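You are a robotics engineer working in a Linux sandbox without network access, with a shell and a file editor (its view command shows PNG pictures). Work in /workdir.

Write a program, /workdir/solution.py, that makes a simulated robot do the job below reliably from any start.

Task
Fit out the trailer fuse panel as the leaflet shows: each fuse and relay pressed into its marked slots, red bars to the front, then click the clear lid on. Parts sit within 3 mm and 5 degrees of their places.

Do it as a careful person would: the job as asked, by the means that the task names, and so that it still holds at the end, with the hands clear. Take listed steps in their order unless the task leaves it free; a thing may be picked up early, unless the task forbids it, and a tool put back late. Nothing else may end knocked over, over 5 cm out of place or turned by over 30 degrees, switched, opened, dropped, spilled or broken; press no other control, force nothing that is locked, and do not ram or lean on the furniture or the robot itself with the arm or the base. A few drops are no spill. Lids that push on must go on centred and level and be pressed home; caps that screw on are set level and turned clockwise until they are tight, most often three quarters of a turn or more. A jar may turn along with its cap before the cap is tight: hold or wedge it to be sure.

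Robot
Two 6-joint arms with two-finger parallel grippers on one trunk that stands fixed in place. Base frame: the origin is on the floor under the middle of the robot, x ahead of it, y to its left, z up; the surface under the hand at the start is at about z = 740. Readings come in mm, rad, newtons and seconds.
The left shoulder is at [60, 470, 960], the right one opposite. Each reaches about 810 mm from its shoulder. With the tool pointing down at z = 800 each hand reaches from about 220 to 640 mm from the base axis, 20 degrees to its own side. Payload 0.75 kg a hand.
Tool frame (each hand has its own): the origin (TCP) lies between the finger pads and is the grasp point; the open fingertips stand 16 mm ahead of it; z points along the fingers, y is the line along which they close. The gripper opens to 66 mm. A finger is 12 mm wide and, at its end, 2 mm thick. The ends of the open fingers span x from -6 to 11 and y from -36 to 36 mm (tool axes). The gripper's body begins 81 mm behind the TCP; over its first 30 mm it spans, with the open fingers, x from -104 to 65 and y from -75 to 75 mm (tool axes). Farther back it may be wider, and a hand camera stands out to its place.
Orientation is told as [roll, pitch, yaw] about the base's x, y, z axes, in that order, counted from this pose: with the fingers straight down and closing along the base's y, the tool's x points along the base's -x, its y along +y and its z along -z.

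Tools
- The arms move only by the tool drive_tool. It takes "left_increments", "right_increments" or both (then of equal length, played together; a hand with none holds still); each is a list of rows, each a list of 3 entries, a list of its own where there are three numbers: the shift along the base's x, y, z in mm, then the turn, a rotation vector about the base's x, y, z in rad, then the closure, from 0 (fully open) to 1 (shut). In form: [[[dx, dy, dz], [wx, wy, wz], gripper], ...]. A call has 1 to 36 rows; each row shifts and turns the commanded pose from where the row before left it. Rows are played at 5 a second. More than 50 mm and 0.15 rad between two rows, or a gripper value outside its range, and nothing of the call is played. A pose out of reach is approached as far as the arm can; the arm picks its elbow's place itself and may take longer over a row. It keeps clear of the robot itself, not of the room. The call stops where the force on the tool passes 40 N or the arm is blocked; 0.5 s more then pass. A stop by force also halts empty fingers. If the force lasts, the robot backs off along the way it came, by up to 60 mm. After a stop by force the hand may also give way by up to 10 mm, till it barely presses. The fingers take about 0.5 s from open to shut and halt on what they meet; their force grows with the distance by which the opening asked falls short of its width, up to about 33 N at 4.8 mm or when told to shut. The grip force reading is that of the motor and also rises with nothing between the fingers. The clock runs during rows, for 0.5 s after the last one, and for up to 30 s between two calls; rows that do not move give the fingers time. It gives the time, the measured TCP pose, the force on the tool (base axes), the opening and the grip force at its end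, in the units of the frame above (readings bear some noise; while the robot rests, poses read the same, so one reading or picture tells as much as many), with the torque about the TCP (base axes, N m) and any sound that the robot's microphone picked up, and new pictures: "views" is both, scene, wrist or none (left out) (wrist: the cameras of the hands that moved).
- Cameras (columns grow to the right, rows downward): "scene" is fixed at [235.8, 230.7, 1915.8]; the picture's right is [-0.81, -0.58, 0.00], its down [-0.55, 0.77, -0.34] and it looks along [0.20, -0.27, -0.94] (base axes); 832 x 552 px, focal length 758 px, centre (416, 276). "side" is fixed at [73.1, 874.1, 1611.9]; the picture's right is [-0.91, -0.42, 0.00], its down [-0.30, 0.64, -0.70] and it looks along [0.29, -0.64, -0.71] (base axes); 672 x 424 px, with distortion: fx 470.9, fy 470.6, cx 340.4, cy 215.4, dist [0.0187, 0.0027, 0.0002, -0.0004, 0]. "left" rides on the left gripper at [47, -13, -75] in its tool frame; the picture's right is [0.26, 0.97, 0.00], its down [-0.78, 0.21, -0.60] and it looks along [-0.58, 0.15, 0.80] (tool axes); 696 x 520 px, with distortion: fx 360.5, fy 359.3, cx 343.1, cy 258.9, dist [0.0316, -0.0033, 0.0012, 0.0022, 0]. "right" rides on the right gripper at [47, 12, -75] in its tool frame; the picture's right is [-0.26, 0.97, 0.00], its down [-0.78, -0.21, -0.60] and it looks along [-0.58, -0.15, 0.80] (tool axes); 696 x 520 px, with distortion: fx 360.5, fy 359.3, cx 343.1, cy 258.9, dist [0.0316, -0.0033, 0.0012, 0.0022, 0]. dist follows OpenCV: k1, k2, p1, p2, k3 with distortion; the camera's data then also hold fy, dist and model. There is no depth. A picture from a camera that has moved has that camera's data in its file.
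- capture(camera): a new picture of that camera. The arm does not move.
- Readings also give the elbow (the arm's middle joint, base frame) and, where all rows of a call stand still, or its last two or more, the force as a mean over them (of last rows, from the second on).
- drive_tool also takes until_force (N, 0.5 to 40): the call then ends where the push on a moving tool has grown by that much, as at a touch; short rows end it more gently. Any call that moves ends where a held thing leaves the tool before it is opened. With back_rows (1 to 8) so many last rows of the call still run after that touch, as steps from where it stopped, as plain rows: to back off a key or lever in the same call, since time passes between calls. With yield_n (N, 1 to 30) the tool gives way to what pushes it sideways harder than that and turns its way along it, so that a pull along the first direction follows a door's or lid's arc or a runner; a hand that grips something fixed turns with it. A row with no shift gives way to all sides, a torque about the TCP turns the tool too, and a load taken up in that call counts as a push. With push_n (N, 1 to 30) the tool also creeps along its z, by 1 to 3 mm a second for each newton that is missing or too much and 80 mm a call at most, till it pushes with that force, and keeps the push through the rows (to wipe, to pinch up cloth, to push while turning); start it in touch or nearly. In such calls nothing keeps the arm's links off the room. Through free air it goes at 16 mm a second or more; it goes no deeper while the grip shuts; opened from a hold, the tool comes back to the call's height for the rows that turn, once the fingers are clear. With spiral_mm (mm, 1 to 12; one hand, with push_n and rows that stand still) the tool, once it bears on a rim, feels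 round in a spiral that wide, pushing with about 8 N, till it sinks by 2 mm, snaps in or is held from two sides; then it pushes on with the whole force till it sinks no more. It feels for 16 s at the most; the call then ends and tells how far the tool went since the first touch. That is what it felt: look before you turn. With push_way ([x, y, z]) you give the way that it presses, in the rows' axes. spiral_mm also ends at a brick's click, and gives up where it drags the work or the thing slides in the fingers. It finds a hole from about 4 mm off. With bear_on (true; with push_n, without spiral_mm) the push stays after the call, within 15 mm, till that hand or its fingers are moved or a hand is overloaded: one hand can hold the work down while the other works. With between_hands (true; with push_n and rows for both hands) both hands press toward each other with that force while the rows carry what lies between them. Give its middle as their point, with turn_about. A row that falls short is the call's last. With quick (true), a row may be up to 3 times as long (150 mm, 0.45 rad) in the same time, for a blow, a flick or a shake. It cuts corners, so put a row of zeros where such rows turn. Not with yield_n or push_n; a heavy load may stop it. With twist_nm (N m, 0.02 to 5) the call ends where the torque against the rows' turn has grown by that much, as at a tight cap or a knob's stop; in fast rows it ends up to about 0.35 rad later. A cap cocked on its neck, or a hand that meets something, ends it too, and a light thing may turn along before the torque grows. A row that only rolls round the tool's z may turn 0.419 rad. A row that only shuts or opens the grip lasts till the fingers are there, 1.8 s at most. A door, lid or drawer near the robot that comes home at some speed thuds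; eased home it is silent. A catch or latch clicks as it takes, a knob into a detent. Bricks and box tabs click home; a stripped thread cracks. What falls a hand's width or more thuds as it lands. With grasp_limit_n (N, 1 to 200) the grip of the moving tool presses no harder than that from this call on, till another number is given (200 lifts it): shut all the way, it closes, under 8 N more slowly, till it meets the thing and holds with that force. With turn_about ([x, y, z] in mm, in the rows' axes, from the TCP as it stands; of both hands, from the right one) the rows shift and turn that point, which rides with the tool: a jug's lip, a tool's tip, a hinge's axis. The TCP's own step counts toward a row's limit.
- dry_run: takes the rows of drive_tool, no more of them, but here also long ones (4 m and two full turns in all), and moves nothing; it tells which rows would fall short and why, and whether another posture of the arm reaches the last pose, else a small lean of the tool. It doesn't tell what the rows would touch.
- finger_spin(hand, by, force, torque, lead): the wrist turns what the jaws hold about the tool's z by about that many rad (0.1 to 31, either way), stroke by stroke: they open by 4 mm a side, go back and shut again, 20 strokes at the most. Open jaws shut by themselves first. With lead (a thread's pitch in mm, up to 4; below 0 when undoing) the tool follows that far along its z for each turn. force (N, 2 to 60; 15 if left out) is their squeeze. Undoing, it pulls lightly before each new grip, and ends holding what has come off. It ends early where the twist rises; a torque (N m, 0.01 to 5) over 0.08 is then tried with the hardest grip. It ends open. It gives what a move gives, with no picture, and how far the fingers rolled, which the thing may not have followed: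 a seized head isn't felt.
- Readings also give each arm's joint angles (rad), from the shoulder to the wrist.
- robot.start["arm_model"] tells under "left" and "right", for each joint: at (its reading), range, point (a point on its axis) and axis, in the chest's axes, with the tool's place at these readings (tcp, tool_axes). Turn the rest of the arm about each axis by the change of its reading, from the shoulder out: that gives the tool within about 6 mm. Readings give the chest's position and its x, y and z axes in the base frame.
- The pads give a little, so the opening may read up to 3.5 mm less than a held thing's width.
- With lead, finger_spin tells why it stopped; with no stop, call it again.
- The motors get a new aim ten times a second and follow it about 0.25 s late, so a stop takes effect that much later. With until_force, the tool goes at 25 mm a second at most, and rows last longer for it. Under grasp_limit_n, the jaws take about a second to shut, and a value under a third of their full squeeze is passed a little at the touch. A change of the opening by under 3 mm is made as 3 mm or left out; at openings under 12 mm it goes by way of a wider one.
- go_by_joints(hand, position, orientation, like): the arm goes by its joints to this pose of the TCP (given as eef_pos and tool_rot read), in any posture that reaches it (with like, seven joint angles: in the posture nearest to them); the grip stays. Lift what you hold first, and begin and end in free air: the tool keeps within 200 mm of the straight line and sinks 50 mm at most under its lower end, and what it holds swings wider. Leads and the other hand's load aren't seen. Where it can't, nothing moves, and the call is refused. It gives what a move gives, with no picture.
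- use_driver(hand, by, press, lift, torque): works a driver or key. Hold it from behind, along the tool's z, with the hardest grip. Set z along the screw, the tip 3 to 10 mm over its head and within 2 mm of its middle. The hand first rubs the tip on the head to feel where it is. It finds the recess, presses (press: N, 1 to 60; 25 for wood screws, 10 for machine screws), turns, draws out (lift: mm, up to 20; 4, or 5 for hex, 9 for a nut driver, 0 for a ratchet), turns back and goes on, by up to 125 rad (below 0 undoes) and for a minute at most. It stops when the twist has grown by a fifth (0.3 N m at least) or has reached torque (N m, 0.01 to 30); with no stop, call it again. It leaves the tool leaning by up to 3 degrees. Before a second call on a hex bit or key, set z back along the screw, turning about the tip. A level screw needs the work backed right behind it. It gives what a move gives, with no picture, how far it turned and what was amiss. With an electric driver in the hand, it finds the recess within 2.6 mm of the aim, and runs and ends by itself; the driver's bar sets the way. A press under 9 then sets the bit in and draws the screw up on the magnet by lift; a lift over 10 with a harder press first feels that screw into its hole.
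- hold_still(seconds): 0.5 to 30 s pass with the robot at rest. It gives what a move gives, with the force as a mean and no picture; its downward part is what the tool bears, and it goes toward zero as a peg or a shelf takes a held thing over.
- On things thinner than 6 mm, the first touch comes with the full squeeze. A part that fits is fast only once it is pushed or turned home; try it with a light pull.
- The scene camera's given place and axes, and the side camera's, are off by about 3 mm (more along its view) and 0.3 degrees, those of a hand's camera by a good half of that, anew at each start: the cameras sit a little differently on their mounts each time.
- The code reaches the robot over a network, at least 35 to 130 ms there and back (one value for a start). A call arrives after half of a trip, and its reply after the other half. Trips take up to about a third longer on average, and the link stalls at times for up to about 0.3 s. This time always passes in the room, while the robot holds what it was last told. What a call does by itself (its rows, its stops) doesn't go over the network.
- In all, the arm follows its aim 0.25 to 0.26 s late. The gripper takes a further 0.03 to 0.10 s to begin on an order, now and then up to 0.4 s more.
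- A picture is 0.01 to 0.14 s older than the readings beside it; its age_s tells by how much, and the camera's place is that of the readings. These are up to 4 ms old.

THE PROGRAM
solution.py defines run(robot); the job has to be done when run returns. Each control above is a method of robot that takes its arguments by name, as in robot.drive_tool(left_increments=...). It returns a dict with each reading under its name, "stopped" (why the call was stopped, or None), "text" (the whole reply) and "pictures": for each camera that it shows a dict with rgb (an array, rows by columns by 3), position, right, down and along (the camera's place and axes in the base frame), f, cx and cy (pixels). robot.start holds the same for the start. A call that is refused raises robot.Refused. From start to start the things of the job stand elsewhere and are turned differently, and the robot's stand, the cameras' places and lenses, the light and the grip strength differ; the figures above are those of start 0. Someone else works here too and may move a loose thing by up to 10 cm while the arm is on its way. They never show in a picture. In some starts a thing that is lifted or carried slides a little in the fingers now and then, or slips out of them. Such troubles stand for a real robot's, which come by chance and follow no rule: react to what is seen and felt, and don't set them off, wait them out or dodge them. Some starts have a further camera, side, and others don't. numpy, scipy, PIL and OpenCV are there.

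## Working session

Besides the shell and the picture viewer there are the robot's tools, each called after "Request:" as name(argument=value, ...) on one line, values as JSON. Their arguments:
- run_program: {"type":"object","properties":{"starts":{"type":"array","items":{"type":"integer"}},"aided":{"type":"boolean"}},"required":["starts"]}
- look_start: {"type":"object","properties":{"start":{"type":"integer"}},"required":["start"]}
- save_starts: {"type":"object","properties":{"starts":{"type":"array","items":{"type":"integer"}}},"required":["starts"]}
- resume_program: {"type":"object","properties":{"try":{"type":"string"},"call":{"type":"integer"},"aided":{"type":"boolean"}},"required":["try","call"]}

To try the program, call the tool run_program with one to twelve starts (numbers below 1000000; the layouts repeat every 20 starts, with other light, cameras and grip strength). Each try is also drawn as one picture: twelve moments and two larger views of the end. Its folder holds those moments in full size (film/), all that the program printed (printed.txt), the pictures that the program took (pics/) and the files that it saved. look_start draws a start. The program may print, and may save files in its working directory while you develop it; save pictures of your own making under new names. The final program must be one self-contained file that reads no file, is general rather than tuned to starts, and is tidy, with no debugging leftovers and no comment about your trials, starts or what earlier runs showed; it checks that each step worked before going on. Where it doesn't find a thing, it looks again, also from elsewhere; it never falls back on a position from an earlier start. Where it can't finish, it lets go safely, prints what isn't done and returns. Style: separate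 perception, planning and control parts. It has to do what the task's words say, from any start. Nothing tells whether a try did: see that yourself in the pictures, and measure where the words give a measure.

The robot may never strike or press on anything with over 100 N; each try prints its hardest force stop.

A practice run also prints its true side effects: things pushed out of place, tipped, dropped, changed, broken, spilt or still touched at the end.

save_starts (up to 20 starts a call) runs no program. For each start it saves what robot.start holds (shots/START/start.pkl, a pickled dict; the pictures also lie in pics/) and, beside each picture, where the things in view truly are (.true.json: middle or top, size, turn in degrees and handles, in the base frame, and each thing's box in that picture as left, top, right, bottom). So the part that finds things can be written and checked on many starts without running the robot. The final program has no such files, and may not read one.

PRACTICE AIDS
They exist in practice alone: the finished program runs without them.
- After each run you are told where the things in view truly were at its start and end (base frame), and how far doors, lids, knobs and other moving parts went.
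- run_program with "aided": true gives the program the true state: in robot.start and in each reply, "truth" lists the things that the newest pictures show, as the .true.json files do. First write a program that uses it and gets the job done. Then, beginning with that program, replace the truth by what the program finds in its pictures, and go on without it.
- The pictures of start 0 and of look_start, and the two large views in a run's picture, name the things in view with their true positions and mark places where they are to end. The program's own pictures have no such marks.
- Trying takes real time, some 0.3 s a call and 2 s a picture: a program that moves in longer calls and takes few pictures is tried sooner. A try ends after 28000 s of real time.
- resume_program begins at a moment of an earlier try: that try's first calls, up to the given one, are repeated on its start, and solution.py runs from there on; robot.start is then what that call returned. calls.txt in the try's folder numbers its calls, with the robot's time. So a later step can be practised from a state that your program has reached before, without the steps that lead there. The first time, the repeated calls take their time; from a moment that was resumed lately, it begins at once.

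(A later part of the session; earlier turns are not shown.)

View /workdir/runs/042_start117/film.png

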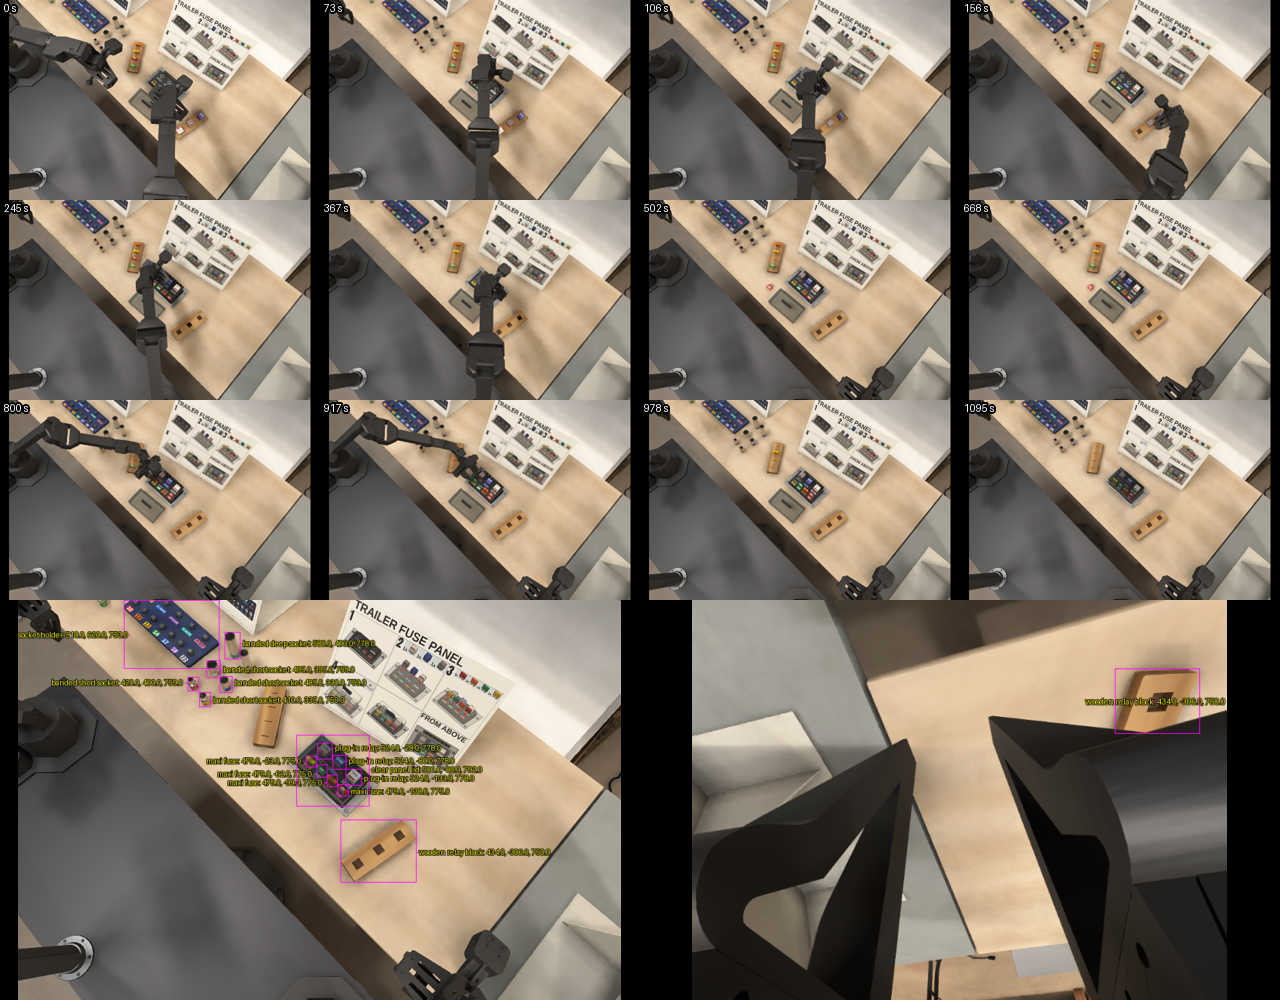

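```bash
cd /workdir; sed -n 1,700p solution.py
```

```text
"""Fits the relays, the fuses and the lid to the trailer fuse panel.

Lengths are in mm and angles in rad. A pose is a 4 x 4 matrix, in the base frame unless its name says otherwise.
"""
import itertools
from contextlib import suppress
from dataclasses import dataclass, field
from functools import cache, cached_property

import cv2
import numpy as np
from scipy.optimize import linear_sum_assignment
from scipy.spatial import ConvexHull
from scipy.spatial.transform import Rotation

# ======================================================================================================================
# Geometry
# ======================================================================================================================
X, Y, Z = np.eye(3)
DEG = np.pi / 180


def frame(rotation=None, position=(0, 0, 0)):
    pose = np.eye(4)
    if rotation is not None:
        pose[:3, :3] = rotation
    pose[:3, 3] = position
    return pose


def shift(x=0.0, y=0.0, z=0.0):
    return frame(position=(x, y, z))


def turn(axis, angle):
    return frame(Rotation.from_rotvec(np.multiply(axis, angle)).as_matrix())


def invert(pose):
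    return frame(pose[:3, :3].T, -pose[:3, :3].T @ pose[:3, 3])


def place(pose, points):
    return np.asarray(points, float) @ pose[:3, :3].T + pose[:3, 3]


def from_vector(vector):
    return frame(Rotation.from_rotvec(vector[3:]).as_matrix(), vector[:3])


def to_vector(pose):
    return np.r_[pose[:3, 3], Rotation.from_matrix(pose[:3, :3]).as_rotvec()]


def difference(goal, start):
    """Shift and turn, in base axes, that lead from start to goal."""
    return np.r_[goal[:3, 3] - start[:3, 3], Rotation.from_matrix(goal[:3, :3] @ start[:3, :3].T).as_rotvec()]


def advance(pose, step):
    return frame(Rotation.from_rotvec(step[3:]).as_matrix() @ pose[:3, :3], pose[:3, 3] + step[:3])


def raised(pose, height):
    return shift(z=height) @ pose


def yawed(pose, degrees):
    return [pose @ turn(Z, angle * DEG) for angle in degrees]


def tilt_of(pose):
    return np.arccos(np.clip(pose[2, 2], -1, 1))


def length(vector):
    return float(np.linalg.norm(vector))


def unit(vectors):
    return vectors / np.maximum(np.linalg.norm(vectors, axis=-1, keepdims=True), 1e-9)


def box_corners(width, depth, bottom, top, bevel=0.0, at=(0, 0)):
    half = np.array([width, depth, top - bottom]) / 2
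    signs = np.array(list(itertools.product((-1, 1), repeat=3)))
    insets = bevel * (1 - np.eye(3)) if bevel else np.zeros((1, 3))
    return np.vstack([signs * (half - inset) for inset in insets]) + [at[0], at[1], (bottom + top) / 2]


class Solid:
    """A convex body. Marks are coloured rectangles (x, y, width, depth, colour) on its top."""

    def __init__(self, corners, colour=(0, 0, 0), marks=(), outlined=True, clear=False):
        self.corners = np.asarray(corners, float)
        self.colour = np.array(colour, float)
        self.outlined, self.clear = outlined, clear
        top = self.corners[:, 2].max()
        loop = np.array([(-1, -1), (1, -1), (1, 1), (-1, 1)]) / 2
        self.marks = [(np.c_[loop * (w, d) + (x, y), np.full(4, top)], np.array(c, float)) for x, y, w, d, c in marks]
        planes = ConvexHull(self.corners).equations
        self.planes = planes[np.unique(planes.round(3) + 0.0, axis=0, return_index=True)[1]]
        self.on_plane = np.abs(self.corners @ self.planes[:, :3].T + self.planes[:, 3]).T < 1e-3

    def edges(self):
        """Ends, and normals of the two faces, of each edge."""
        for i, j in itertools.combinations(range(len(self.planes)), 2):
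            ends = self.corners[self.on_plane[i] & self.on_plane[j]]
            if len(ends) == 2:
                yield ends[0], ends[1], self.planes[i, :3], self.planes[j, :3]

    @cached_property
    def outline(self):
        """Points along the edges."""
        return np.vstack([np.linspace(start, end, 2 + int(length(end - start) / 6)) for start, end, *_ in self.edges()])

    def distance(self, points):
        """Distance of points from the body, negative inside; an underestimate off its edges."""
        return (points @ self.planes[:, :3].T + self.planes[:, 3]).max(axis=-1)

    def hides(self, points, eye):
        """Whether the body lies between each point and the eye."""
        height = points @ self.planes[:, :3].T + self.planes[:, 3] + 0.05
        slope = (eye - points) @ self.planes[:, :3].T
        crossing = -height / np.where(np.abs(slope) < 1e-9, 1e-9, slope)
        enter = np.where(slope < 0, crossing, 0).max(axis=1)
        leave = np.where(slope >= 0, crossing, 1).min(axis=1)
        return (np.maximum(enter, 0) < leave) & (not self.clear)


class Shape:
    """Solids in one frame, with points along their edges for matching to pictures."""

    def __init__(self, solids, spacing=2.0):
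        self.solids = solids
        rows = []

        def sample(start, end, faces, middle, colour, contrast=(0, 0, 0), always=False):
            span = length(end - start) - 1.6
            count = int(round(span / spacing + 0.3))
            along = unit(end - start)
            for k in range(count):
                point = start + along * (0.8 + (k + 0.5) * span / count)
                inward = middle - point - along * (along @ (middle - point))
                rows.append((point, along, faces, point + 1.6 * unit(inward), colour, contrast, always))

        for solid in solids:
            if solid.outlined:
                for start, end, *faces in solid.edges():
                    foot = min(face[2] for face in faces) < -0.99
                    sample(start, end, faces, solid.corners.mean(axis=0), solid.colour, always=solid.clear and foot)
            for index, (loop, colour) in enumerate(solid.marks):
                around = [c for other, c in solid.marks[:index] if (other[0] <= loop[0]).all() and (other[2] >= loop[2]).all()]
                contrast = unit(colour - (around[-1] if around else solid.colour))
                for k in range(4):
                    sample(loop[k - 1], loop[k], (Z, Z), loop.mean(axis=0), colour, contrast)
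        self.points, self.along, self.faces, self.inner, self.colours, self.contrast, self.always = map(np.array, zip(*rows))
        self.middle = self.points.mean(axis=0)

    def visible(self, eye):
        """The points that show well: on an outline, round a top face, or round the foot of a clear body."""
        facing = np.einsum("nij,nj->ni", self.faces, unit(eye - self.points)) > 0
        seen = (facing[:, 0] != facing[:, 1]) | (facing & (self.faces[..., 2] > 0.99)).any(axis=1) | self.always
        for solid in self.solids:
            seen &= ~solid.hides(self.points, eye)
        return seen


# ======================================================================================================================
# The things of the job
# ======================================================================================================================
# Their frames have x to the right, y to the back and z up. The origin is the middle of the face that a thing sits on;
# the panel's is the middle of its top.
TABLE_HEIGHT, PANEL_HEIGHT, BLOCK_HEIGHT = 740.0, 30.0, 20.0
TABLE, WOOD, STEEL, BRASS, SMOKE = (180, 158, 136), (138, 103, 76), (150, 152, 160), (190, 155, 80), (120, 113, 103)
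BLACK, DARK, WHITE, BAR_RED, TIN = (15, 15, 15), (58, 57, 58), (215, 210, 200), (205, 55, 55), (195, 195, 195)

# In the leaflet's order: each part's place along its row, and its colour.
RELAYS = {"TAIL": (52, (220, 215, 212)), "STOP": (0, (58, 85, 170)), "TURN": (-52, (135, 135, 143))}
FUSES = {"50": (57, (200, 55, 55)), "40": (19, (220, 115, 50)), "30": (-19, (64, 155, 88)), "20": (-57, (215, 180, 50))}
RELAY_ROW, FUSE_ROW = 24.0, -21.0
RELAY_BLADES = ((-8.8, 0, False), (8.8, 0, False), (0, -7.2, False), (0, 8.85, True))
FUSE_BLADES = (-6.6, 6.6)
BARE_PANEL_SPOTS = ((-38, -15), (0, -15), (38, -15))


@dataclass(eq=False)
class Kind:
    """How a sort of part is held and put in."""
    widths: dict  # between the pads, for each yaw of the hand in the part's frame
    hold: float  # height of the place to hold it by
    blades: float  # how far they reach below the origin
    travel: float  # from the first touch of the slots to home
    hovers: tuple  # heights above that touch at which to take aim
    ways_round: tuple  # yaws in which it fits
    pockets: tuple = ()  # places along its wooden block


ON_A_SIDE = tuple(turn(axis, angle * DEG) for axis in (X, Y) for angle in (90, -90))
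RELAY = Kind({0: 27.3, 90: 27.3, 180: 27.3, 270: 27.3}, 15.0, 11.0, 11.0, (14, 8), (0,), (-64, 0, 64))
FUSE = Kind({0: 8.9, 90: 29.2, 180: 8.9, 270: 29.2}, 13.0, 12.7, 12.7, (14, 8), (0, 180), (-69, -23, 23, 69))
LID = Kind({0: 11.5, 180: 11.5}, 53.0, 0.0, 8.0, (40, 33, 8), (0, 180))


@dataclass(eq=False)
class Thing:
    name: str
    shape: Shape
    hull: list  # plain boxes round it, to keep clear of
    carrier: object = None  # the block, panel or arm that bears it; None for the table
    offset: np.ndarray = None  # its pose in its carrier's frame; None while it is not found

    @property
    def pose(self):
        return self.offset if self.carrier is None else self.carrier.pose @ self.offset

    def rest_on(self, carrier, pose):
        self.carrier, self.offset = carrier, pose if carrier is None else invert(carrier.pose) @ pose


@dataclass(eq=False)
class Part(Thing):
    kind: Kind = None
    seat: np.ndarray = None  # in the panel's frame
    fast: bool = False
    lost: bool = False  # then its pose is only the last one known
    failed_grasps: list = field(default_factory=list)

    @property
    def colour(self):
        return self.shape.solids[-1].colour


def box(width, depth, bottom, top, colour=BLACK, marks=(), bevel=0.0, at=(0, 0), **options):
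    return Solid(box_corners(width, depth, bottom, top, bevel, at), colour, marks, **options)


def blade(x, y, across, width, reach, metal):
    """A flat blade with a tapered end; across tells whether its width runs along x."""
    half_outline = ((width / 2, 0), (width / 2, 1.5 - reach), (width / 2 - 1.2, -reach))
    return Solid([(x + (side * w if across else t), y + (t if across else side * w), z)
                  for w, z in half_outline for side in (-1, 1) for t in (-0.4, 0.4)], metal)


def make_relay(name, x, colour):
    blades = [blade(*where, 6.3, RELAY.blades, BRASS) for where in RELAY_BLADES]
    body = [box(28, 28, 0, 2.8, (40, 38, 38), bevel=0.5),
            box(27.3, 27.3, 3, 25.9, colour, [(0, -9.5, 22.1, 5.05, BAR_RED)], bevel=0.8)]
    hull = [box(28, 28, 0, 26), box(19, 20, -RELAY.blades, 0)]
    return Part(f"the {name} relay", Shape(blades + body, 1.5), hull, kind=RELAY, seat=shift(x, RELAY_ROW))


def make_fuse(name, x, colour):
    blades = [blade(dx, 0, True, 8, FUSE.blades, TIN) for dx in FUSE_BLADES]
    body = [box(28.1, 7.8, 0, 20, colour, bevel=0.8), box(29.2, 8.9, 18, 21.6, colour, bevel=0.4)]
    hull = [box(29.2, 8.9, 0, 21.6), box(21.2, 1, -FUSE.blades, 0)]
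    return Part(f"the {name} A fuse", Shape(blades + body, 1.0), hull, kind=FUSE, seat=shift(x, FUSE_ROW))


def make_lid():
    shape = Shape([box(162.3, 90, 0, 0.01, SMOKE, clear=True), box(168.4, 96.2, 0, 40.7, SMOKE, clear=True),
                   box(59.7, 11.5, 40.7, 59.2, DARK, bevel=1.05)], 3.0)
    return Part("the lid", shape, [box(178, 106, 0, 44), box(70, 22, 41, 62)], kind=LID, seat=shift(z=-LID.travel))


def make_parts():
    """In the order in which they go on."""
    return ([make_relay(name, *data) for name, data in RELAYS.items()]
            + [make_fuse(name, *data) for name, data in FUSES.items()] + [make_lid()])


def panel_shape():
    marks, slots = [], []
    for x, colour in RELAYS.values():
        marks.append((x, 1.7, 30, 11, colour))
        slots += [(x + dx, RELAY_ROW + dy, *((9.4, 3.9) if across else (3.9, 9.4))) for dx, dy, across in RELAY_BLADES]
    for x, colour in FUSES.values():
        marks.append((x, -35.35, 24, 12, colour))
        slots += [(x + dx, FUSE_ROW, 11.1, 3.9) for dx in FUSE_BLADES]
    for x, y, width, depth in slots:
        marks += [(x, y, width, depth, WHITE), (x, y, width - 2, depth - 2, BLACK)]
    return Shape([box(200, 130, -30, -27, STEEL, at=(0, 8), outlined=False), box(170, 98, -27, -10, DARK, outlined=False),
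                  box(159, 87, -10, 0, DARK, marks, outlined=False)], 2.5)


def ground(width, depth, colour):
    """A patch of what a thing stands on, to match it against."""
    return Shape([box(width, depth, -0.1, 0, colour)], 50)


PANEL = panel_shape()
PANEL_HULL = [box(200, 130, -30, -22, at=(0, 8)), box(170, 118, -27, -8, at=(0, 10)), box(159, 87, -10, 0)]
BLOCK = Shape([box(60, 190, 0, BLOCK_HEIGHT, WOOD)], 6)
SHEET_PRINT = ((-50, 133, 294, 22, 120), (-135, 54, 100, 50, 55), (3, 34, 100, 55, 115), (140, 41, 100, 55, 115),
               (-135, -96, 95, 55, 130), (0, -79, 100, 62, 80), (137, -84, 122, 74, 95))
SHEET = Shape([box(420, 297, -1, 0, (205, 205, 205), [(*where, (grey,) * 3) for *where, grey in SHEET_PRINT])], 20)
SHEET_POSE = turn(X, 57 * DEG) @ shift(y=148.5)  # from the middle of its lower edge
LEAFLET_HULL = [Solid([(x, y, z) for x in (-215, 215) for y, z in ((-4, 0), (168, 270), (200, 270), (200, 0))])]


# ======================================================================================================================
# The robot
# ======================================================================================================================
ELBOW_OFFSET, UPPER_ARM, FOREARM, HAND_LENGTH = 59.55, 300.0, 300.0, 199.75
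SIDES = ("left", "right")
SHOULDERS = {"left": np.array([60.0, 470.0, 960.0]), "right": np.array([60.0, -470.0, 960.0])}
POINTING_DOWN = frame(np.diag([-1.0, 1.0, -1.0]))


def about_z(angle):
    c, s = np.cos(angle), np.sin(angle)
    return np.array([[c, -s, 0], [s, c, 0], [0, 0, 1.0]])


def about_y(angle):
    c, s = np.cos(angle), np.sin(angle)
    return np.array([[c, 0, s], [0, 1, 0], [-s, 0, c]])


def forward(shoulder, joints):
    """Tool pose and Jacobian for the joints waist, shoulder, elbow, roll, pitch and spin."""
    turret = about_z(joints[0])
    upper = turret @ about_y(joints[1])
    fore = upper @ about_y(joints[2])
    rolled = fore @ about_z(joints[3])
    tool = rolled @ about_y(joints[4]) @ about_z(joints[5])
    elbow = shoulder + upper @ (ELBOW_OFFSET, 0, UPPER_ARM)
    wrist = elbow + FOREARM * fore[:, 2]
    tip = wrist + HAND_LENGTH * tool[:, 2]
    axes = np.array([Z, turret[:, 1], turret[:, 1], fore[:, 2], rolled[:, 1], tool[:, 2]])
    pivots = np.array([shoulder, shoulder, elbow, wrist, wrist, wrist])
    return frame(tool, tip), np.c_[np.cross(axes, tip - pivots), axes].T


def inverse(shoulder, pose):
    """Joints for a tool pose; a pose out of reach gives the stretched arm."""
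    wrist = pose[:3, 3] - HAND_LENGTH * pose[:3, 2] - shoulder
    upper, kink = np.hypot(ELBOW_OFFSET, UPPER_ARM), np.arctan2(ELBOW_OFFSET, UPPER_ARM)
    bend = np.arccos(np.clip((wrist @ wrist - upper ** 2 - FOREARM ** 2) / (2 * upper * FOREARM), -1, 1))
< truncated lines 340-433 >
...ntre[1]], [0, 0, 1]])
        ray = self.pose[:3, :3] @ np.r_[cv2.undistortPoints(np.array([[pixel]], float), matrix, self.lens)[0, 0], 1]
        return self.pose[:3, 3] + ray * (height - self.pose[2, 3]) / min(ray[2], -0.05)

    def scale_at(self, point):
        """Pixels per mm."""
        return self.focal[0] / max(place(invert(self.pose), point)[2], 30.0)

    def cover(self, solid, pose):
        """Takes note of a body that rides with the camera and hides what is behind it."""
        self.riders.append((solid, invert(self.pose) @ pose))
        outline = cv2.convexHull(self.project(place(pose, solid.corners)).clip(-9000, 9000).astype(np.int32))
        cv2.fillConvexPoly(self.free, outline, 0)

    def shows(self, points, others=()):
        """Whether points are in the picture and hidden neither by the hand nor by the other (shape, pose) pairs."""
        pixels = self.project(points)
        shown = ((pixels > 3) & (pixels < self.size - 4)).all(axis=-1) & (place(invert(self.pose), points)[:, 2] > 20)
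        bodies = [(solid, self.pose @ offset) for solid, offset in self.riders]
        for solid, pose in bodies + [(solid, pose) for shape, pose in others for solid in shape.solids]:
            back = invert(pose)
            shown[shown] = ~solid.hides(place(back, points[shown]), place(back, self.pose[:3, 3]))
        return shown


def direction_index(steps):
    """Which of a view's edge maps holds the edges that run along these steps."""
    return np.round(np.arctan2(steps[..., 1], steps[..., 0]) * 12 / np.pi).astype(int) % 12


def sample(image, pixels):
    grid = pixels.reshape(len(pixels), -1, 2).astype(np.float32)
    return cv2.remap(image, grid, None, cv2.INTER_LINEAR, borderMode=cv2.BORDER_REPLICATE).reshape(*pixels.shape[:-1], -1)


def sketch(view, things, origin, size, zoom):
    """Paints (shape, pose) pairs, the first undermost, as the camera would see them. Gives RGB and coverage."""
    canvas = np.zeros((2 * size[1], 2 * size[0], 4), np.uint8)

    def paint(points, colour):
        pixels = ((view.project(points) - origin + 0.5) * 2 * zoom - 0.5).clip(-9000, 9000)
        cv2.fillConvexPoly(canvas, cv2.convexHull((pixels * 16).astype(np.int32)), (*map(float, colour), 255), shift=4)

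    for shape, pose in things:
        eye = place(invert(pose), view.pose[:3, 3])
        for solid in shape.solids:
            for plane, member in zip(solid.planes, solid.on_plane):
                if plane[:3] @ eye + plane[3] > 0:
                    paint(place(pose, solid.corners[member]), solid.colour * (0.72 + 0.28 * max(pose[2, :3] @ plane[:3], 0)))
            for loop, colour in solid.marks:
                if eye[2] > loop[0, 2]:
                    paint(place(pose, loop), colour)
    small = cv2.resize(canvas.astype(np.float32), tuple(size), interpolation=cv2.INTER_AREA)
    return small[..., :3], (small[..., 3] > 254).astype(np.float32)


def colour_features(rgb):
    red, green, blue = np.moveaxis(np.sqrt(rgb + 8) * 16, -1, 0)
    return np.dstack([red - green, (red + green) / 2 - blue, (red + green + blue) / 8]).astype(np.float32)


def correlate(image, free, template, mask):
    """Normalised correlation over the pixels that both masks allow, lessened where these are few."""
    def slide(a, b):
        return cv2.matchTemplate(a, b, cv2.TM_CCORR)

    image = (image - image.mean(axis=(0, 1))) * free[..., None]
    template = (template - template[mask > 0].mean(axis=0)) * mask[..., None]
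    count = np.maximum(slide(free, mask), 1)
    image_sum = np.dstack([slide(np.ascontiguousarray(image[..., k]), mask) for k in range(3)])
    template_sum = np.dstack([slide(free, np.ascontiguousarray(template[..., k])) for k in range(3)])
    product = slide(image, template) - (image_sum * template_sum).sum(axis=2) / count
    image_spread = slide((image ** 2).sum(axis=2), mask) - (image_sum ** 2).sum(axis=2) / count
    template_spread = slide(free, (template ** 2).sum(axis=2)) - (template_sum ** 2).sum(axis=2) / count
    floor = 20 * mask.sum()
    score = product / np.sqrt(np.maximum(image_spread, floor) * np.maximum(template_spread, floor))
    return score * np.minimum(count / (0.3 * mask.sum()), 1)


def search(view, things, poses, radius, detail):
    """Slides each pose over its level, up to radius, and gives the best (score, pose).

    things are (shape, offset from the pose); detail is the number of pixels per mm to match with.
    """
    start = poses[0][:3, 3]
    scale = view.scale_at(start)
    zoom = 1 / max(1, round(scale / detail))
    corners = np.vstack([place(offset, solid.corners) for shape, offset in things for solid in shape.solids])
    reach = int(np.ceil(radius * scale * zoom)) + 1
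    cell = round(1 / zoom)
    crop = view.size // cell
    image, free = (cv2.resize(a[:crop[1] * cell, :crop[0] * cell], tuple(crop), interpolation=cv2.INTER_AREA)
                   for a in (view.rgb, view.free.astype(np.float32)))
    pad = ((2 * reach,) * 2,) * 2
    image = np.pad(colour_features(image), (*pad, (0, 0)), mode="edge")
    free = np.pad((free > 0.99).astype(np.float32), pad)
    best = (0.0, poses[0])
    for pose in poses:
        pixels = view.project(place(pose, corners)) * zoom
        low = np.floor(pixels.min(axis=0)).clip(-reach, crop + reach).astype(int)
        high = np.ceil(pixels.max(axis=0)).clip(-reach, crop + reach).astype(int)
        if (high - low).min() < 5:
            continue
        template, mask = sketch(view, [(shape, pose @ offset) for shape, offset in things], low * cell, high - low, zoom)
        if mask.sum() < 20:
            continue
        window = np.s_[low[1] + reach:high[1] + 3 * reach, low[0] + reach:high[0] + 3 * reach]
        scores = correlate(image[window], free[window], colour_features(template), mask)
        _, score, _, peak = cv2.minMaxLoc(scores)
        if score > best[0]:
            pivot = view.on_level((low + high) / 2 * cell, pose[2, 3])
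            moved = view.on_level(((low + high) / 2 + peak - reach) * cell, pose[2, 3])
            best = (score, shift(*(moved - pivot)) @ pose)
    return best


@dataclass
class Match:
    pose: np.ndarray
    information: np.ndarray  # what the picture alone tells of the pose, as an inverse covariance
    share: float  # of the edge points in view that lie on an edge of the picture
    end_share: float  # the same for the edges that fix its place along its x
    count: int
    merit: float  # how well it agrees with both the picture and the guess


def edge_evidence(view, shape, pose, reach, others):
    """Per edge point in view: how it moves across its edge with the pose, and offsets and strengths of edges near it."""
    points = place(pose, shape.points)
    seen = shape.visible(place(invert(pose), view.pose[:3, 3]))
    seen[seen] = view.shows(points[seen], others)
    if seen.sum() < 6:
        return None
    local, contrast = shape.points[seen], shape.contrast[seen]
    pixels = view.project(points[seen])
    along = unit(view.project(place(pose, local + 0.3 * shape.along[seen])) - pixels)
    across = along[:, ::-1] * (1, -1)
    steps = np.array([0.05] * 3 + [0.001] * 3)
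    motion = np.stack([((view.project(place(pose @ from_vector(step), local)) - pixels) * across).sum(axis=1)
                       for step in np.diag(steps)], axis=1) / steps

    offsets = np.arange(-reach - 0.5, reach + 0.51, 0.5)
    grid = (pixels[:, None, None] + offsets[None, :, None, None] * across[:, None, None]
            + np.array([-1.5, 0, 1.5])[None, None, :, None] * along[:, None, None])
    slope_x, slope_y = (sample(slope, grid).mean(axis=2) for slope in view.slopes)
    step = slope_x * across[:, None, :1] + slope_y * across[:, None, 1:]
    magnitude = np.linalg.norm(step, axis=2) + 1e-6
    straightness = magnitude ** 2 / ((slope_x ** 2 + slope_y ** 2).sum(axis=2) + 1e-6)
    expected = np.einsum("nsc,nc->ns", step, contrast).clip(0)
    strength = np.where(contrast.any(axis=1)[:, None], expected, magnitude)
    before, middle, after = strength[:, :-2], strength[:, 1:-1], strength[:, 2:]
    purity = (straightness * (strength / magnitude) ** 2)[:, 1:-1]
    weight = ((middle >= before) & (middle > after)) * purity * middle ** 2 / (middle ** 2 + view.grain ** 2)
    position = offsets[1:-1] + 0.25 * (before - after) / np.minimum(before - 2 * middle + after, -1e-6)
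    strongest = np.argsort(-weight, axis=1)[:, :2 + int(reach // 3)]
    weight = np.take_along_axis(weight, strongest, axis=1)
    return motion, np.take_along_axis(position, strongest, axis=1).clip(-99, 99), weight, pixels


def align(view, shape, guess, spread, reach=8, others=(), start=None):
    """Fits a pose to the picture's edges; spread is the guess's covariance, in the shape's own axes."""
    prior = np.linalg.inv(spread if np.ndim(spread) == 2 else np.diag(np.square(spread)))
    pose = guess if start is None else start
    random = np.random.default_rng(0)
    for reach, starts in ((reach, 80), (min(reach, 4), 30), (2, 1)):
        evidence = edge_evidence(view, shape, pose, reach, others)
        if evidence is None:
            return Match(guess, np.zeros((6, 6)), 0.0, 0.0, 0, -np.inf)
        motion, position, weight, _ = evidence
        departure = to_vector(invert(guess) @ pose)
        scatter = np.linalg.inv(prior + motion.T @ motion / len(motion) / (0.35 * reach) ** 2)
        steps = random.standard_normal((starts, 6)) @ np.linalg.cholesky(scatter).T
        steps[0] = 0
        trust = 4 / np.sqrt(len(motion))
        for width in np.geomspace(max(0.3 * reach, 0.7), 0.6, 10):
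            gaps = position - (steps @ motion.T)[..., None]
            fits = weight * np.exp(-0.5 * (gaps / width) ** 2)
            gap = np.take_along_axis(gaps, fits.argmax(axis=2)[..., None], axis=2)[..., 0]
            fit = fits.max(axis=2)
            pull = fit * trust / width ** 2
            information = (pull[:, None, :] * motion.T) @ motion + prior
            gradient = (pull * gap) @ motion - (departure + steps) @ prior
            steps = steps + np.linalg.solve(information, gradient[..., None])[..., 0]
        total = departure + steps
        merits = fit.sum(axis=1) * trust - 0.5 * ((total @ prior) * total).sum(axis=1)
        best = merits.argmax()
        pose = pose @ from_vector(steps[best])
    good = (np.abs(gap[best]) < 0.9) & (fit[best] > 0.12)
    end_share = np.average(good, weights=unit(motion[:, :2])[:, 0] ** 2 + 1e-6)
    return Match(pose, information[best] - prior, good.mean(), end_share, good.sum(), merits[best])


def scan(view, shape, guess, steps, others=()):
    """Scores poses by the edges under the shape's. They are the guess shifted and turned by steps, in its own axes."""
    seen = shape.visible(place(invert(guess), view.pose[:3, 3]))
    seen[seen] = view.shows(place(guess, shape.points[seen]), others)
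    chosen = np.flatnonzero(seen)[::1 + seen.sum() // 120]
    rotations = guess[:3, :3] @ Rotation.from_rotvec(steps[:, 3:]).as_matrix()
    pixels, ahead = (view.project(points[chosen] @ rotations.transpose(0, 2, 1) + place(guess, steps[:, None, :3]))
                     for points in (shape.points, shape.points + shape.along))
    return view.look_up(view.edge_maps, direction_index(ahead - pixels), pixels).sum(axis=1) / max(len(chosen), 1)


def find(view, shape, guess, spread, others=(), axes=np.eye(3)):
    """The best match round a guess whose errors along and about the given axes have this spread.

    A picture tells little of how far off a thin thing is, so that is taken mostly from the guess.
    """
    axes = np.kron(np.eye(2), axes)
    covariance = axes.T @ np.diag(np.square(spread)) @ axes
    ray = np.r_[unit(place(invert(guess), view.pose[:3, 3]) - shape.middle), 0, 0, 0]
    wider = covariance + np.outer(ray, ray) * (22 / np.ptp(shape.points, axis=0).min()) ** 2
    steps = np.random.default_rng(0).uniform(-2.4, 2.4, (6000, 6)) * spread @ axes
    scores = scan(view, shape, guess, steps, others)
    metric = np.repeat([1, np.linalg.norm(shape.points, axis=1).mean()], 3) * view.scale_at(guess[:3, 3])
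    matches = [align(view, shape, guess, wider, 8, others)]
    for _ in range(4):
        step = steps[scores.argmax()]
        scores[np.linalg.norm((steps - step) * metric, axis=1) < 12] = -1
        matches.append(align(view, shape, guess, wider, 6, others, guess @ from_vector(step)))
    match = max(matches, key=lambda match: match.merit)
    match.pose = guess @ from_vector(covariance @ np.linalg.solve(wider, to_vector(invert(guess) @ match.pose)))
    return match


def likeness(rgb, colour):
    """How nearly pixels have a colour, in more or less light: from 0 to 1."""
    wanted = np.log(np.float32(colour) + 10)
    error = np.log(rgb + 10) - wanted
    light = error.mean(axis=-1)
    hue = np.square(error - light[..., None]).sum(axis=-1)
    return np.exp(-hue / (0.17 + 0.8 * wanted.std()) ** 2 - ((light + 0.15) / 0.7) ** 2)


def scattered(poses, pivot, shifts, turns, random):
    """The poses, each shifted, and turned about a point given in its own frame, at random."""
    moved = poses.copy()
    moved[:, :3, :3] = Rotation.from_rotvec(random.normal(size=(len(poses), 3)) * turns).as_matrix() @ poses[:, :3, :3]
    moved[:, :3, 3] += (poses - moved)[:, :3, :3] @ pivot + random.normal(size=(len(poses), 3)) * shifts
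    return moved


class Appraiser:
    """Scores poses of any attitude, all near one place, by the edges and colours that a view has under a shape."""

    SIGHT_LINES = unit(np.random.default_rng(0).normal(size=(300, 3)))

    def __init__(self, view, shape, near):
        self.view, self.shape, self.scale = view, shape, view.scale_at(near)
        self.chosen = np.s_[::1 + len(shape.points) // 260]
        eyes = shape.middle + length(view.pose[:3, 3] - near) * self.SIGHT_LINES
        self.visible = np.array([shape.visible(eye)[self.chosen] for eye in eyes])
        palette, self.colour_index = np.unique(shape.colours[self.chosen], axis=0, return_inverse=True)
        self.colour_maps = np.array([likeness(view.rgb, colour) for colour in palette]) * view.free

    def scores(self, poses, blur):
        """blur is how far, in mm, an edge may lie from where a pose has it."""
        width = blur * self.scale
        maps = np.array([cv2.GaussianBlur(edges, (0, 0), width) for edges in self.view.edge_maps * self.view.free])
        maps *= np.hypot(1, width / 1.4)
        return np.concatenate([self.score_batch(poses[first:first + 4000], maps) for first in range(0, len(poses), 4000)])

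    def score_batch(self, poses, edge_maps):
        view, shape = self.view, self.shape
        eyes = np.einsum("nij,ni->nj", poses[:, :3, :3], view.pose[:3, 3] - poses[:, :3, 3]) - shape.middle
        seen = self.visible[(eyes @ self.SIGHT_LINES.T).argmax(axis=1)]
        pose_index, point_index = np.nonzero(seen)
        turned, origins = poses[:, :3, :3].transpose(0, 2, 1), poses[:, None, :3, 3]
```

```bash
cd /workdir; sed -n 1,400p src/i_job.py
```

```text
# ======================================================================================================================
# Control: the job
# ======================================================================================================================
SETBACKS = (Trouble, ValueError, cv2.error)  # the last two come of pictures that make no sense


class Handling:
    """Takes one part with one hand and puts it in one place."""

    # Force in N, and degrees by which the part is rocked under it.
    FIRM_PUSHES = ((1, 0), (3, 0), (6, 0), (10, 0), (14, 0), (18, 0), (21, 0), (24, 0),
                   (18, 3), (18, -3), (27, 0), (21, 5), (21, -5))
    LIGHT_PUSHES = tuple((force, 0) for force in range(1, 7))

    def __init__(self, scene, arm, planner, grasp):
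        self.scene, self.arm, self.planner, self.grasp = scene, arm, planner, grasp
        self.part, self.obstacles = planner.part, planner.obstacles
        self.as_taken = None  # the part's pose in the camera's frame
        self.farther = 0.0  # how much farther from the camera the held part is felt to be than it looks
        self.tries_left = 2 if planner.fallen else 4  # a fallen relay may not have shown its bar

    @property
    def holding(self):
        return self.part.carrier is self.arm

    def carry_out(self):
        """Brings the part to its seat, or to a stopover on the way there."""
        self.tries_left -= 1
        if not self.holding:
            self.pick()
        where = self.stuck_in()
        if where is None:
            self.arm.rise(45)
            where = self.choose_place()
            if where.slotted:
                self.enter(where, self.take_aim(where, [self.part.kind.travel + height for height in self.part.kind.hovers]))
            else:
                self.set_down(where, self.take_aim(where, (20, 12)))
        if where.slotted:
            self.push_home(where)
        self.let_go(where.carrier, where.pose if where.slotted else self.part.pose)
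        self.check_place(where)
        if self.planner.fallen:
            self.part.failed_grasps.append(self.grasp)  # so that stopovers don't lead round in a circle

    def pick(self):
        arm, part, tool = self.arm, self.part, self.grasp.tool
        self.reach_round(self.hover())
        arm.grip(0)
        print('   shut', arm.opening, arm.force)  # dbg
        if not arm.holds(self.grasp.width):
            raise Trouble(f"the fingers missed {part.name}")
        in_plane = difference(invert(arm.pose) @ part.pose, invert(tool)) * (1, 0, 1, 0, 1, 0)
        part.carrier, part.offset = arm, advance(invert(tool), in_plane)
        self.as_taken = invert(arm.calibration.mount(arm.side)) @ part.offset

    def hover(self):
        """Looks at the part from close above it. Gives the aim that would bring the fingers round it."""
        arm, part, tool = self.arm, self.part, self.grasp.tool
        goal = part.pose @ tool
        arm.grip(self.obstacles.opening(goal, self.grasp.width))
        hover = shift(*-22 * goal[:2, 2], 36) @ goal
        arm.travel(raised(hover, STROKE_HEIGHT), self.obstacles)
        aim = arm.aim_for(hover)
        for gain in (1, 0.6):
            arm.stroke(aim)
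            aim = advance(aim, gain * difference(hover, arm.pose))
        self.scene.identify(arm.look(), part)
        return advance(aim, difference(part.pose @ tool, hover))

    def reach_round(self, aim):
        arm, part, tool = self.arm, self.part, self.grasp.tool
        lowest = aim[2, 3] - 10
        for tolerance in np.linspace(2, 3.5, 6):
            arm.stroke(aim)
            if length((part.pose @ tool - arm.pose)[:3, 3]) < tolerance:
                self.scene.locate(arm.look(), part, 2.5 if self.planner.fallen else 0.8)
            error = difference(part.pose @ tool, arm.pose)
            print('   reach', error * D6, arm.force)  # dbg
            if length(error[:3]) < tolerance:
                return
            if aim[2, 3] + error[2] < lowest:
                break
            aim = advance(aim, 0.7 * error)
        part.failed_grasps += [self.grasp] * 2
        raise Trouble(f"the fingers don't get round {part.name}")

    def stuck_in(self):
        """The seat in which the held part sticks, or None if it is free."""
        for seat in self.planner.seats:
            miss = self.miss(seat, 0)
            if length(miss[:2]) < 4 and miss[2] > -6 and length(miss[3:]) < 0.2 and not self.comes_out():
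                return seat
        return None

    def comes_out(self):
        """Pulls lightly at the held part."""
        arm = self.arm
        aim, start = arm.aim, arm.pose
        for force in (0, 4, 8, 12):
            arm.follow([arm.pressing(raised(aim, 8), -force, start[:3, 3])], 4, rest=2)
            print('   pull', force, arm.pose[2, 3] - start[2, 3], arm.force)  # dbg
            if arm.pose[2, 3] - start[2, 3] > 3:
                return True
        arm.follow([aim], 6, rest=2)
        return False

    def choose_place(self):
        """A lid that has sunk in the fingers goes back to the table, to be taken anew."""
        part, planner = self.part, self.planner
        sunk = self.measure_hold(self.arm.look())
        if sunk > 8 and part.kind is LID and planner.here.pose[2, 3] < TABLE_HEIGHT + 3:
            return planner.here
        where = planner.choose_place(self.as_held())
        if where is None:
            self.tries_left = 0
            raise Trouble(f"{part.name} can't be put anywhere as it is held")
        print('   place', where.final, to_vector(where.offset) * D6)  # dbg
        return where

    def as_held(self):
        return Grasp(self.arm.side, invert(self.part.offset), self.grasp.width, slack=3.0)

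    def sight_line(self):
        return unit((self.part.pose - self.arm.camera)[:3, 3])

    def measure_hold(self, view):
        sunk = self.scene.measure_hold(view, self.part, self.as_taken)
        self.part.rest_on(self.arm, shift(*self.farther * self.sight_line()) @ self.part.pose)
        return sunk

    def miss(self, where, height):
        """Shift and turn that would bring the part's blades to a height above their place."""
        tip = shift(z=-self.part.kind.blades)
        return difference(raised(where.pose @ tip, height), self.part.pose @ tip)

    def corrected(self, aim, miss):
        tip = self.part.offset @ shift(z=-self.part.kind.blades)
        return advance(aim @ tip, miss) @ invert(tip)

    def look(self, where):
        """A view that is tied to the panel, if the place is on it."""
        view = self.arm.look()
        if where.carrier is self.scene.panel:
            self.scene.see_panel(self.arm, view)
        return view

    def approach(self, where, height):
        """Travels to above a place. Gives a first aim for it."""
        goal = where.pose @ invert(self.part.offset)
        level = TRAVEL_LEVEL if self.part.kind is LID else LOW_LEVEL
        self.arm.travel(raised(goal, height + STROKE_HEIGHT), self.obstacles, level)
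        return self.arm.aim_for(goal)

    def take_aim(self, where, heights):
        """Hovers over a place at falling heights. Gives the aim that would put the part there."""
        aim, gain = self.approach(where, heights[0]), 1.0
        for height in heights:
            self.arm.stroke(raised(aim, height))
            self.measure_hold(self.look(where))
            print('   hover', self.miss(where, height) * D6)  # dbg
            aim, gain = self.corrected(aim, gain * self.miss(where, height)), 0.7
        return aim

    def enter(self, where, aim):
        """Comes down lightly again and again, each time aiming better, until the part has gone in a little way."""
        arm, travel = self.arm, self.part.kind.travel
        aim = raised(aim, travel - 3.5)
        near_misses, lowest = 0, aim[2, 3] - 10
        for attempt in range(16):
            arm.stroke(aim)
            print('   peck', self.miss(where, travel) * D6, arm.force)  # dbg
            if 0.7 < self.miss(where, travel)[2] < 2:
                arm.follow([raised(arm.aim, -4)], 2, rest=1)
                print('   sink', self.miss(where, travel) * D6, arm.force)  # dbg
            if self.miss(where, travel)[2] >= 2:
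                self.measure_hold(self.look(where))
                if self.miss(where, travel)[2] > 1.5:
                    return
            elif attempt % 2 == 0:
                self.measure_hold(self.look(where))
            miss = self.miss(where, travel)
            near_misses += length(miss[:2]) < 0.7
            spiral = 0.5 * np.sqrt(max(near_misses - 2, 0)) * np.array([np.cos(2.4 * near_misses), np.sin(2.4 * near_misses)])
            lower = max(miss[2] - 2, lowest - aim[2, 3]) if miss[2] < -0.6 else 0
            aim = self.corrected(aim, np.r_[0.5 * (miss[:2] + spiral), lower, 0.3 * miss[3:]])
        self.stands_on_rim(where)

    def stands_on_rim(self, where):
        """Ends a try. The height at which the part stands tells how far from the camera it is."""
        self.farther += np.clip(self.miss(where, self.part.kind.travel)[2] / min(self.sight_line()[2], -0.4), -4, 4)
        raise Trouble(f"{self.part.name} doesn't go in")

    def push_home(self, where):
        """Pushes harder step by step until the part clicks; at a stopover, lightly until it stands."""
        arm, start = self.arm, self.arm.pose
        aim, arm.clicked = arm.aim, False
        for force, rock in self.FIRM_PUSHES if where.final else self.LIGHT_PUSHES:
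            unloaded = raised(aim, arm.pose[2, 3] - start[2, 3])
            rocked = self.corrected(raised(unloaded, -3), np.r_[0, 0, 0, rock * DEG * arm.pose[:3, 1]])
            arm.follow([arm.pressing(rocked, force, self.part.pose[:3, 3])], 3, rest=2)
            print('   push', force, rock, self.miss(where, 0) * D6, arm.force)  # dbg
            to_go = -self.miss(where, 0)[2]
            if arm.clicked or (to_go > 6 and force > 10) or (to_go < 1 and not where.final):
                break
        arm.follow([raised(aim, arm.pose[2, 3] - start[2, 3])], 6, rest=2)
        print('   eased', self.miss(where, 0) * D6, arm.force)  # dbg
        if to_go > 6 and not arm.clicked:
            self.stands_on_rim(where)
        if where.final and not arm.clicked and self.comes_out():
            raise Trouble(f"{self.part.name} doesn't click home")

    def set_down(self, where, aim, height=3):
        """Creeps down from a height until the part stands."""
        self.arm.stroke(raised(aim, height))
        stalls = 0
        for _ in range(8 + height // 2):
            level = self.part.pose[2, 3]
            self.arm.follow([raised(self.arm.aim, -2.5)], 2, rest=1)
            print('   lower', self.miss(where, 0) * D6, self.arm.force)  # dbg
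            stalls = stalls + 1 if level - self.part.pose[2, 3] < 0.5 else 0
            if stalls >= (1 if self.miss(where, 0)[2] > -1.5 else 4):
                break

    def let_go(self, carrier, pose):
        self.part.rest_on(carrier, pose)
        self.arm.grip(self.obstacles.opening(self.arm.pose, self.grasp.width))
        self.arm.rise(35)

    def check_place(self, where):
        """Checks that the part has stayed where it was put."""
        part = self.part
        try:
            self.scene.locate(self.look(where), part, 1.3)
        except Trouble:
            self.arm.rise(35)
            self.scene.locate(self.look(where), part, 1.3)
        error = difference(part.pose, where.pose)
        print('   left at', error * D6)  # dbg
        if where.final:
            if length(error[:3]) > 2.8 or length(error[3:]) > 4.5 * DEG:
                raise Trouble(f"{part.name} doesn't sit in its place")
            part.offset, part.fast = where.offset, True

    def recover(self, for_good=False):
        """After a failed try: keeps the part in the hand if that is worth another one, and else frees the hand."""
        arm, part = self.arm, self.part
        if self.holding and arm.holds(self.grasp.width):
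            if self.tries_left > 0 and not for_good:
                return
            self.put_aside()
        else:
            part.lost = self.holding or len(part.failed_grasps) > 0
            if arm.closure == 1:
                self.let_go(None if self.holding else part.carrier, part.pose)
            arm.rise(30)
        part.failed_grasps.append(self.grasp)

    def put_aside(self):
        """Sets the held part down on the table, by feel; one that sticks in its seat is left there."""
        part = self.part
        if self.stuck_in():
            return self.let_go(self.scene.panel, part.pose)
        self.arm.rise(45)
        where = self.planner.any_place(self.as_held()) or self.planner.here
        self.set_down(where, self.approach(where, 12), 12)
        self.let_go(None, part.pose)
        part.lost = True


class Job:
    TRIES, MOVES_PER_PART = 20, 6
    TABLE_MIDDLE = np.array([400, 0, TABLE_HEIGHT])

    def __init__(self, robot):
        self.robot = robot
        self.scene = Scene(Calibration(robot.start))
        self.arms = {side: Arm(robot, side, self.scene.calibration) for side in SIDES}
        self.handling = None

    def work(self):
        self.persist(self.get_bearings)
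        for kind in (RELAY, FUSE, LID):
            while parts := [part for part in self.scene.parts if part.kind is kind and not part.fast]:
                self.persist(self.fit_one, parts)

    def persist(self, step, *arguments):
        for _ in range(self.TRIES - 1):
            try:
                return step(*arguments)
            except SETBACKS as trouble:
                print(f"Trying again, since {trouble}.")
        return step(*arguments)

    def wind_up(self):
        """Frees the hands and draws them back."""
        with suppress(*SETBACKS):
            if self.handling:
                self.handling.recover(for_good=True)
        for arm in self.arms.values():
            with suppress(*SETBACKS):
                self.rest(arm)

    def rest(self, arm):
        if length((arm.aim - REST_POSES[arm.side])[:3, 3]) > 40:
            arm.travel(REST_POSES[arm.side], Obstacles(self.scene))

    def views_of(self, arm, target, count, nearest):
        """A hand's views of a point from several sides."""
        obstacles = Obstacles(self.scene)
        for pose in viewpoints(arm.side, target, obstacles, count, nearest, self.scene.random):
            arm.travel(pose, obstacles)
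            yield arm.look()
        self.rest(arm)

    def survey(self):
        for arm in self.arms.values():
            self.rest(arm)
        self.scene.survey(self.robot.capture(camera="scene")["pictures"]["scene"])

    def get_bearings(self):
        """Finds all things, with the hands' cameras if need be, and learns how each hand's readings err."""
        scene = self.scene
        self.survey()
        for arm in self.arms.values():
            if scene.panel in scene.missing():
                self.look_out(arm)
        if scene.panel in scene.missing():
            raise Trouble("the panel is not in view")
        for arm in self.arms.values():
            near_end = place(scene.panel.pose, (-40 if arm.side == "left" else 40, 0, 0))
            if sum(scene.see_panel(arm, view) for view in self.views_of(arm, near_end, 4, 90)) < 2:
                raise Trouble(f"the {arm.side} hand's camera doesn't make out the panel")
        for arm in self.arms.values():
            if scene.missing():
                self.look_out(arm)
        if scene.missing():
            raise Trouble(f"{scene.missing()[0].name} is not in view")

    def look_out(self, arm):
        own_side = self.TABLE_MIDDLE + 0.2 * arm.shoulder[1] * Y
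        for view in self.views_of(arm, own_side, 3, 280):
            self.scene.find_missing(view)

    def seek(self, part):
        """Looks from close by at each place where a lost part may be."""
        for poses in self.scene.hiding_places(part):
            target = raised(poses, 60 if part.kind is LID else 0)[:, :3, 3].mean(axis=0)
            for arm in sorted(self.arms.values(), key=lambda arm: length(arm.shoulder - target)):
                if views := list(self.views_of(arm, target, 3, 90)):
                    self.scene.recognise(views, part, poses)
                    break
            if not part.lost:
                return
        raise Trouble(f"{part.name} is not to be seen")

    def prepare(self, parts):
        """Chooses which part to take next, and how."""
        self.survey()
        for part in parts:
            if part.lost:
                self.seek(part)
        part = next_part(self.scene, sorted(parts, key=lambda part: part.carrier in self.scene.blocks.values()))
        planner = Planner(self.scene, part)
        grasp = planner.choose_grasp()
        if grasp is None:
            part.lost = part.carrier is None
            raise Trouble(f"no hand can bring {part.name} to its place")
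        print('  ==', part.name, grasp.side, to_vector(grasp.tool @ POINTING_DOWN) * D6)  # dbg
        return Handling(self.scene, self.arms[grasp.side], planner, grasp)

    def fit_one(self, parts):
        """Moves parts until one more of them is fast. A handling that is left over has had a failed try."""
        if self.handling:
            self.handling.recover()
        for _ in range(self.MOVES_PER_PART):
            if not (self.handling and self.handling.holding):
                self.handling = None
                self.handling = self.prepare(parts)
            self.handling.carry_out()
            self.handling = None
            if any(part.fast for part in parts):
                return
        raise Trouble("the stopovers lead nowhere")


def run(robot):
    job = Job(robot)
    try:
        job.work()
    except SETBACKS as trouble:
        print(f"Stopped, since {trouble}.")
    job.wind_up()
    undone = [part.name for part in job.scene.parts if not part.fast]
    print("Not fitted: " + ", ".join(undone) + "." if undone else "All relays, fuses and the lid are fitted.")
```

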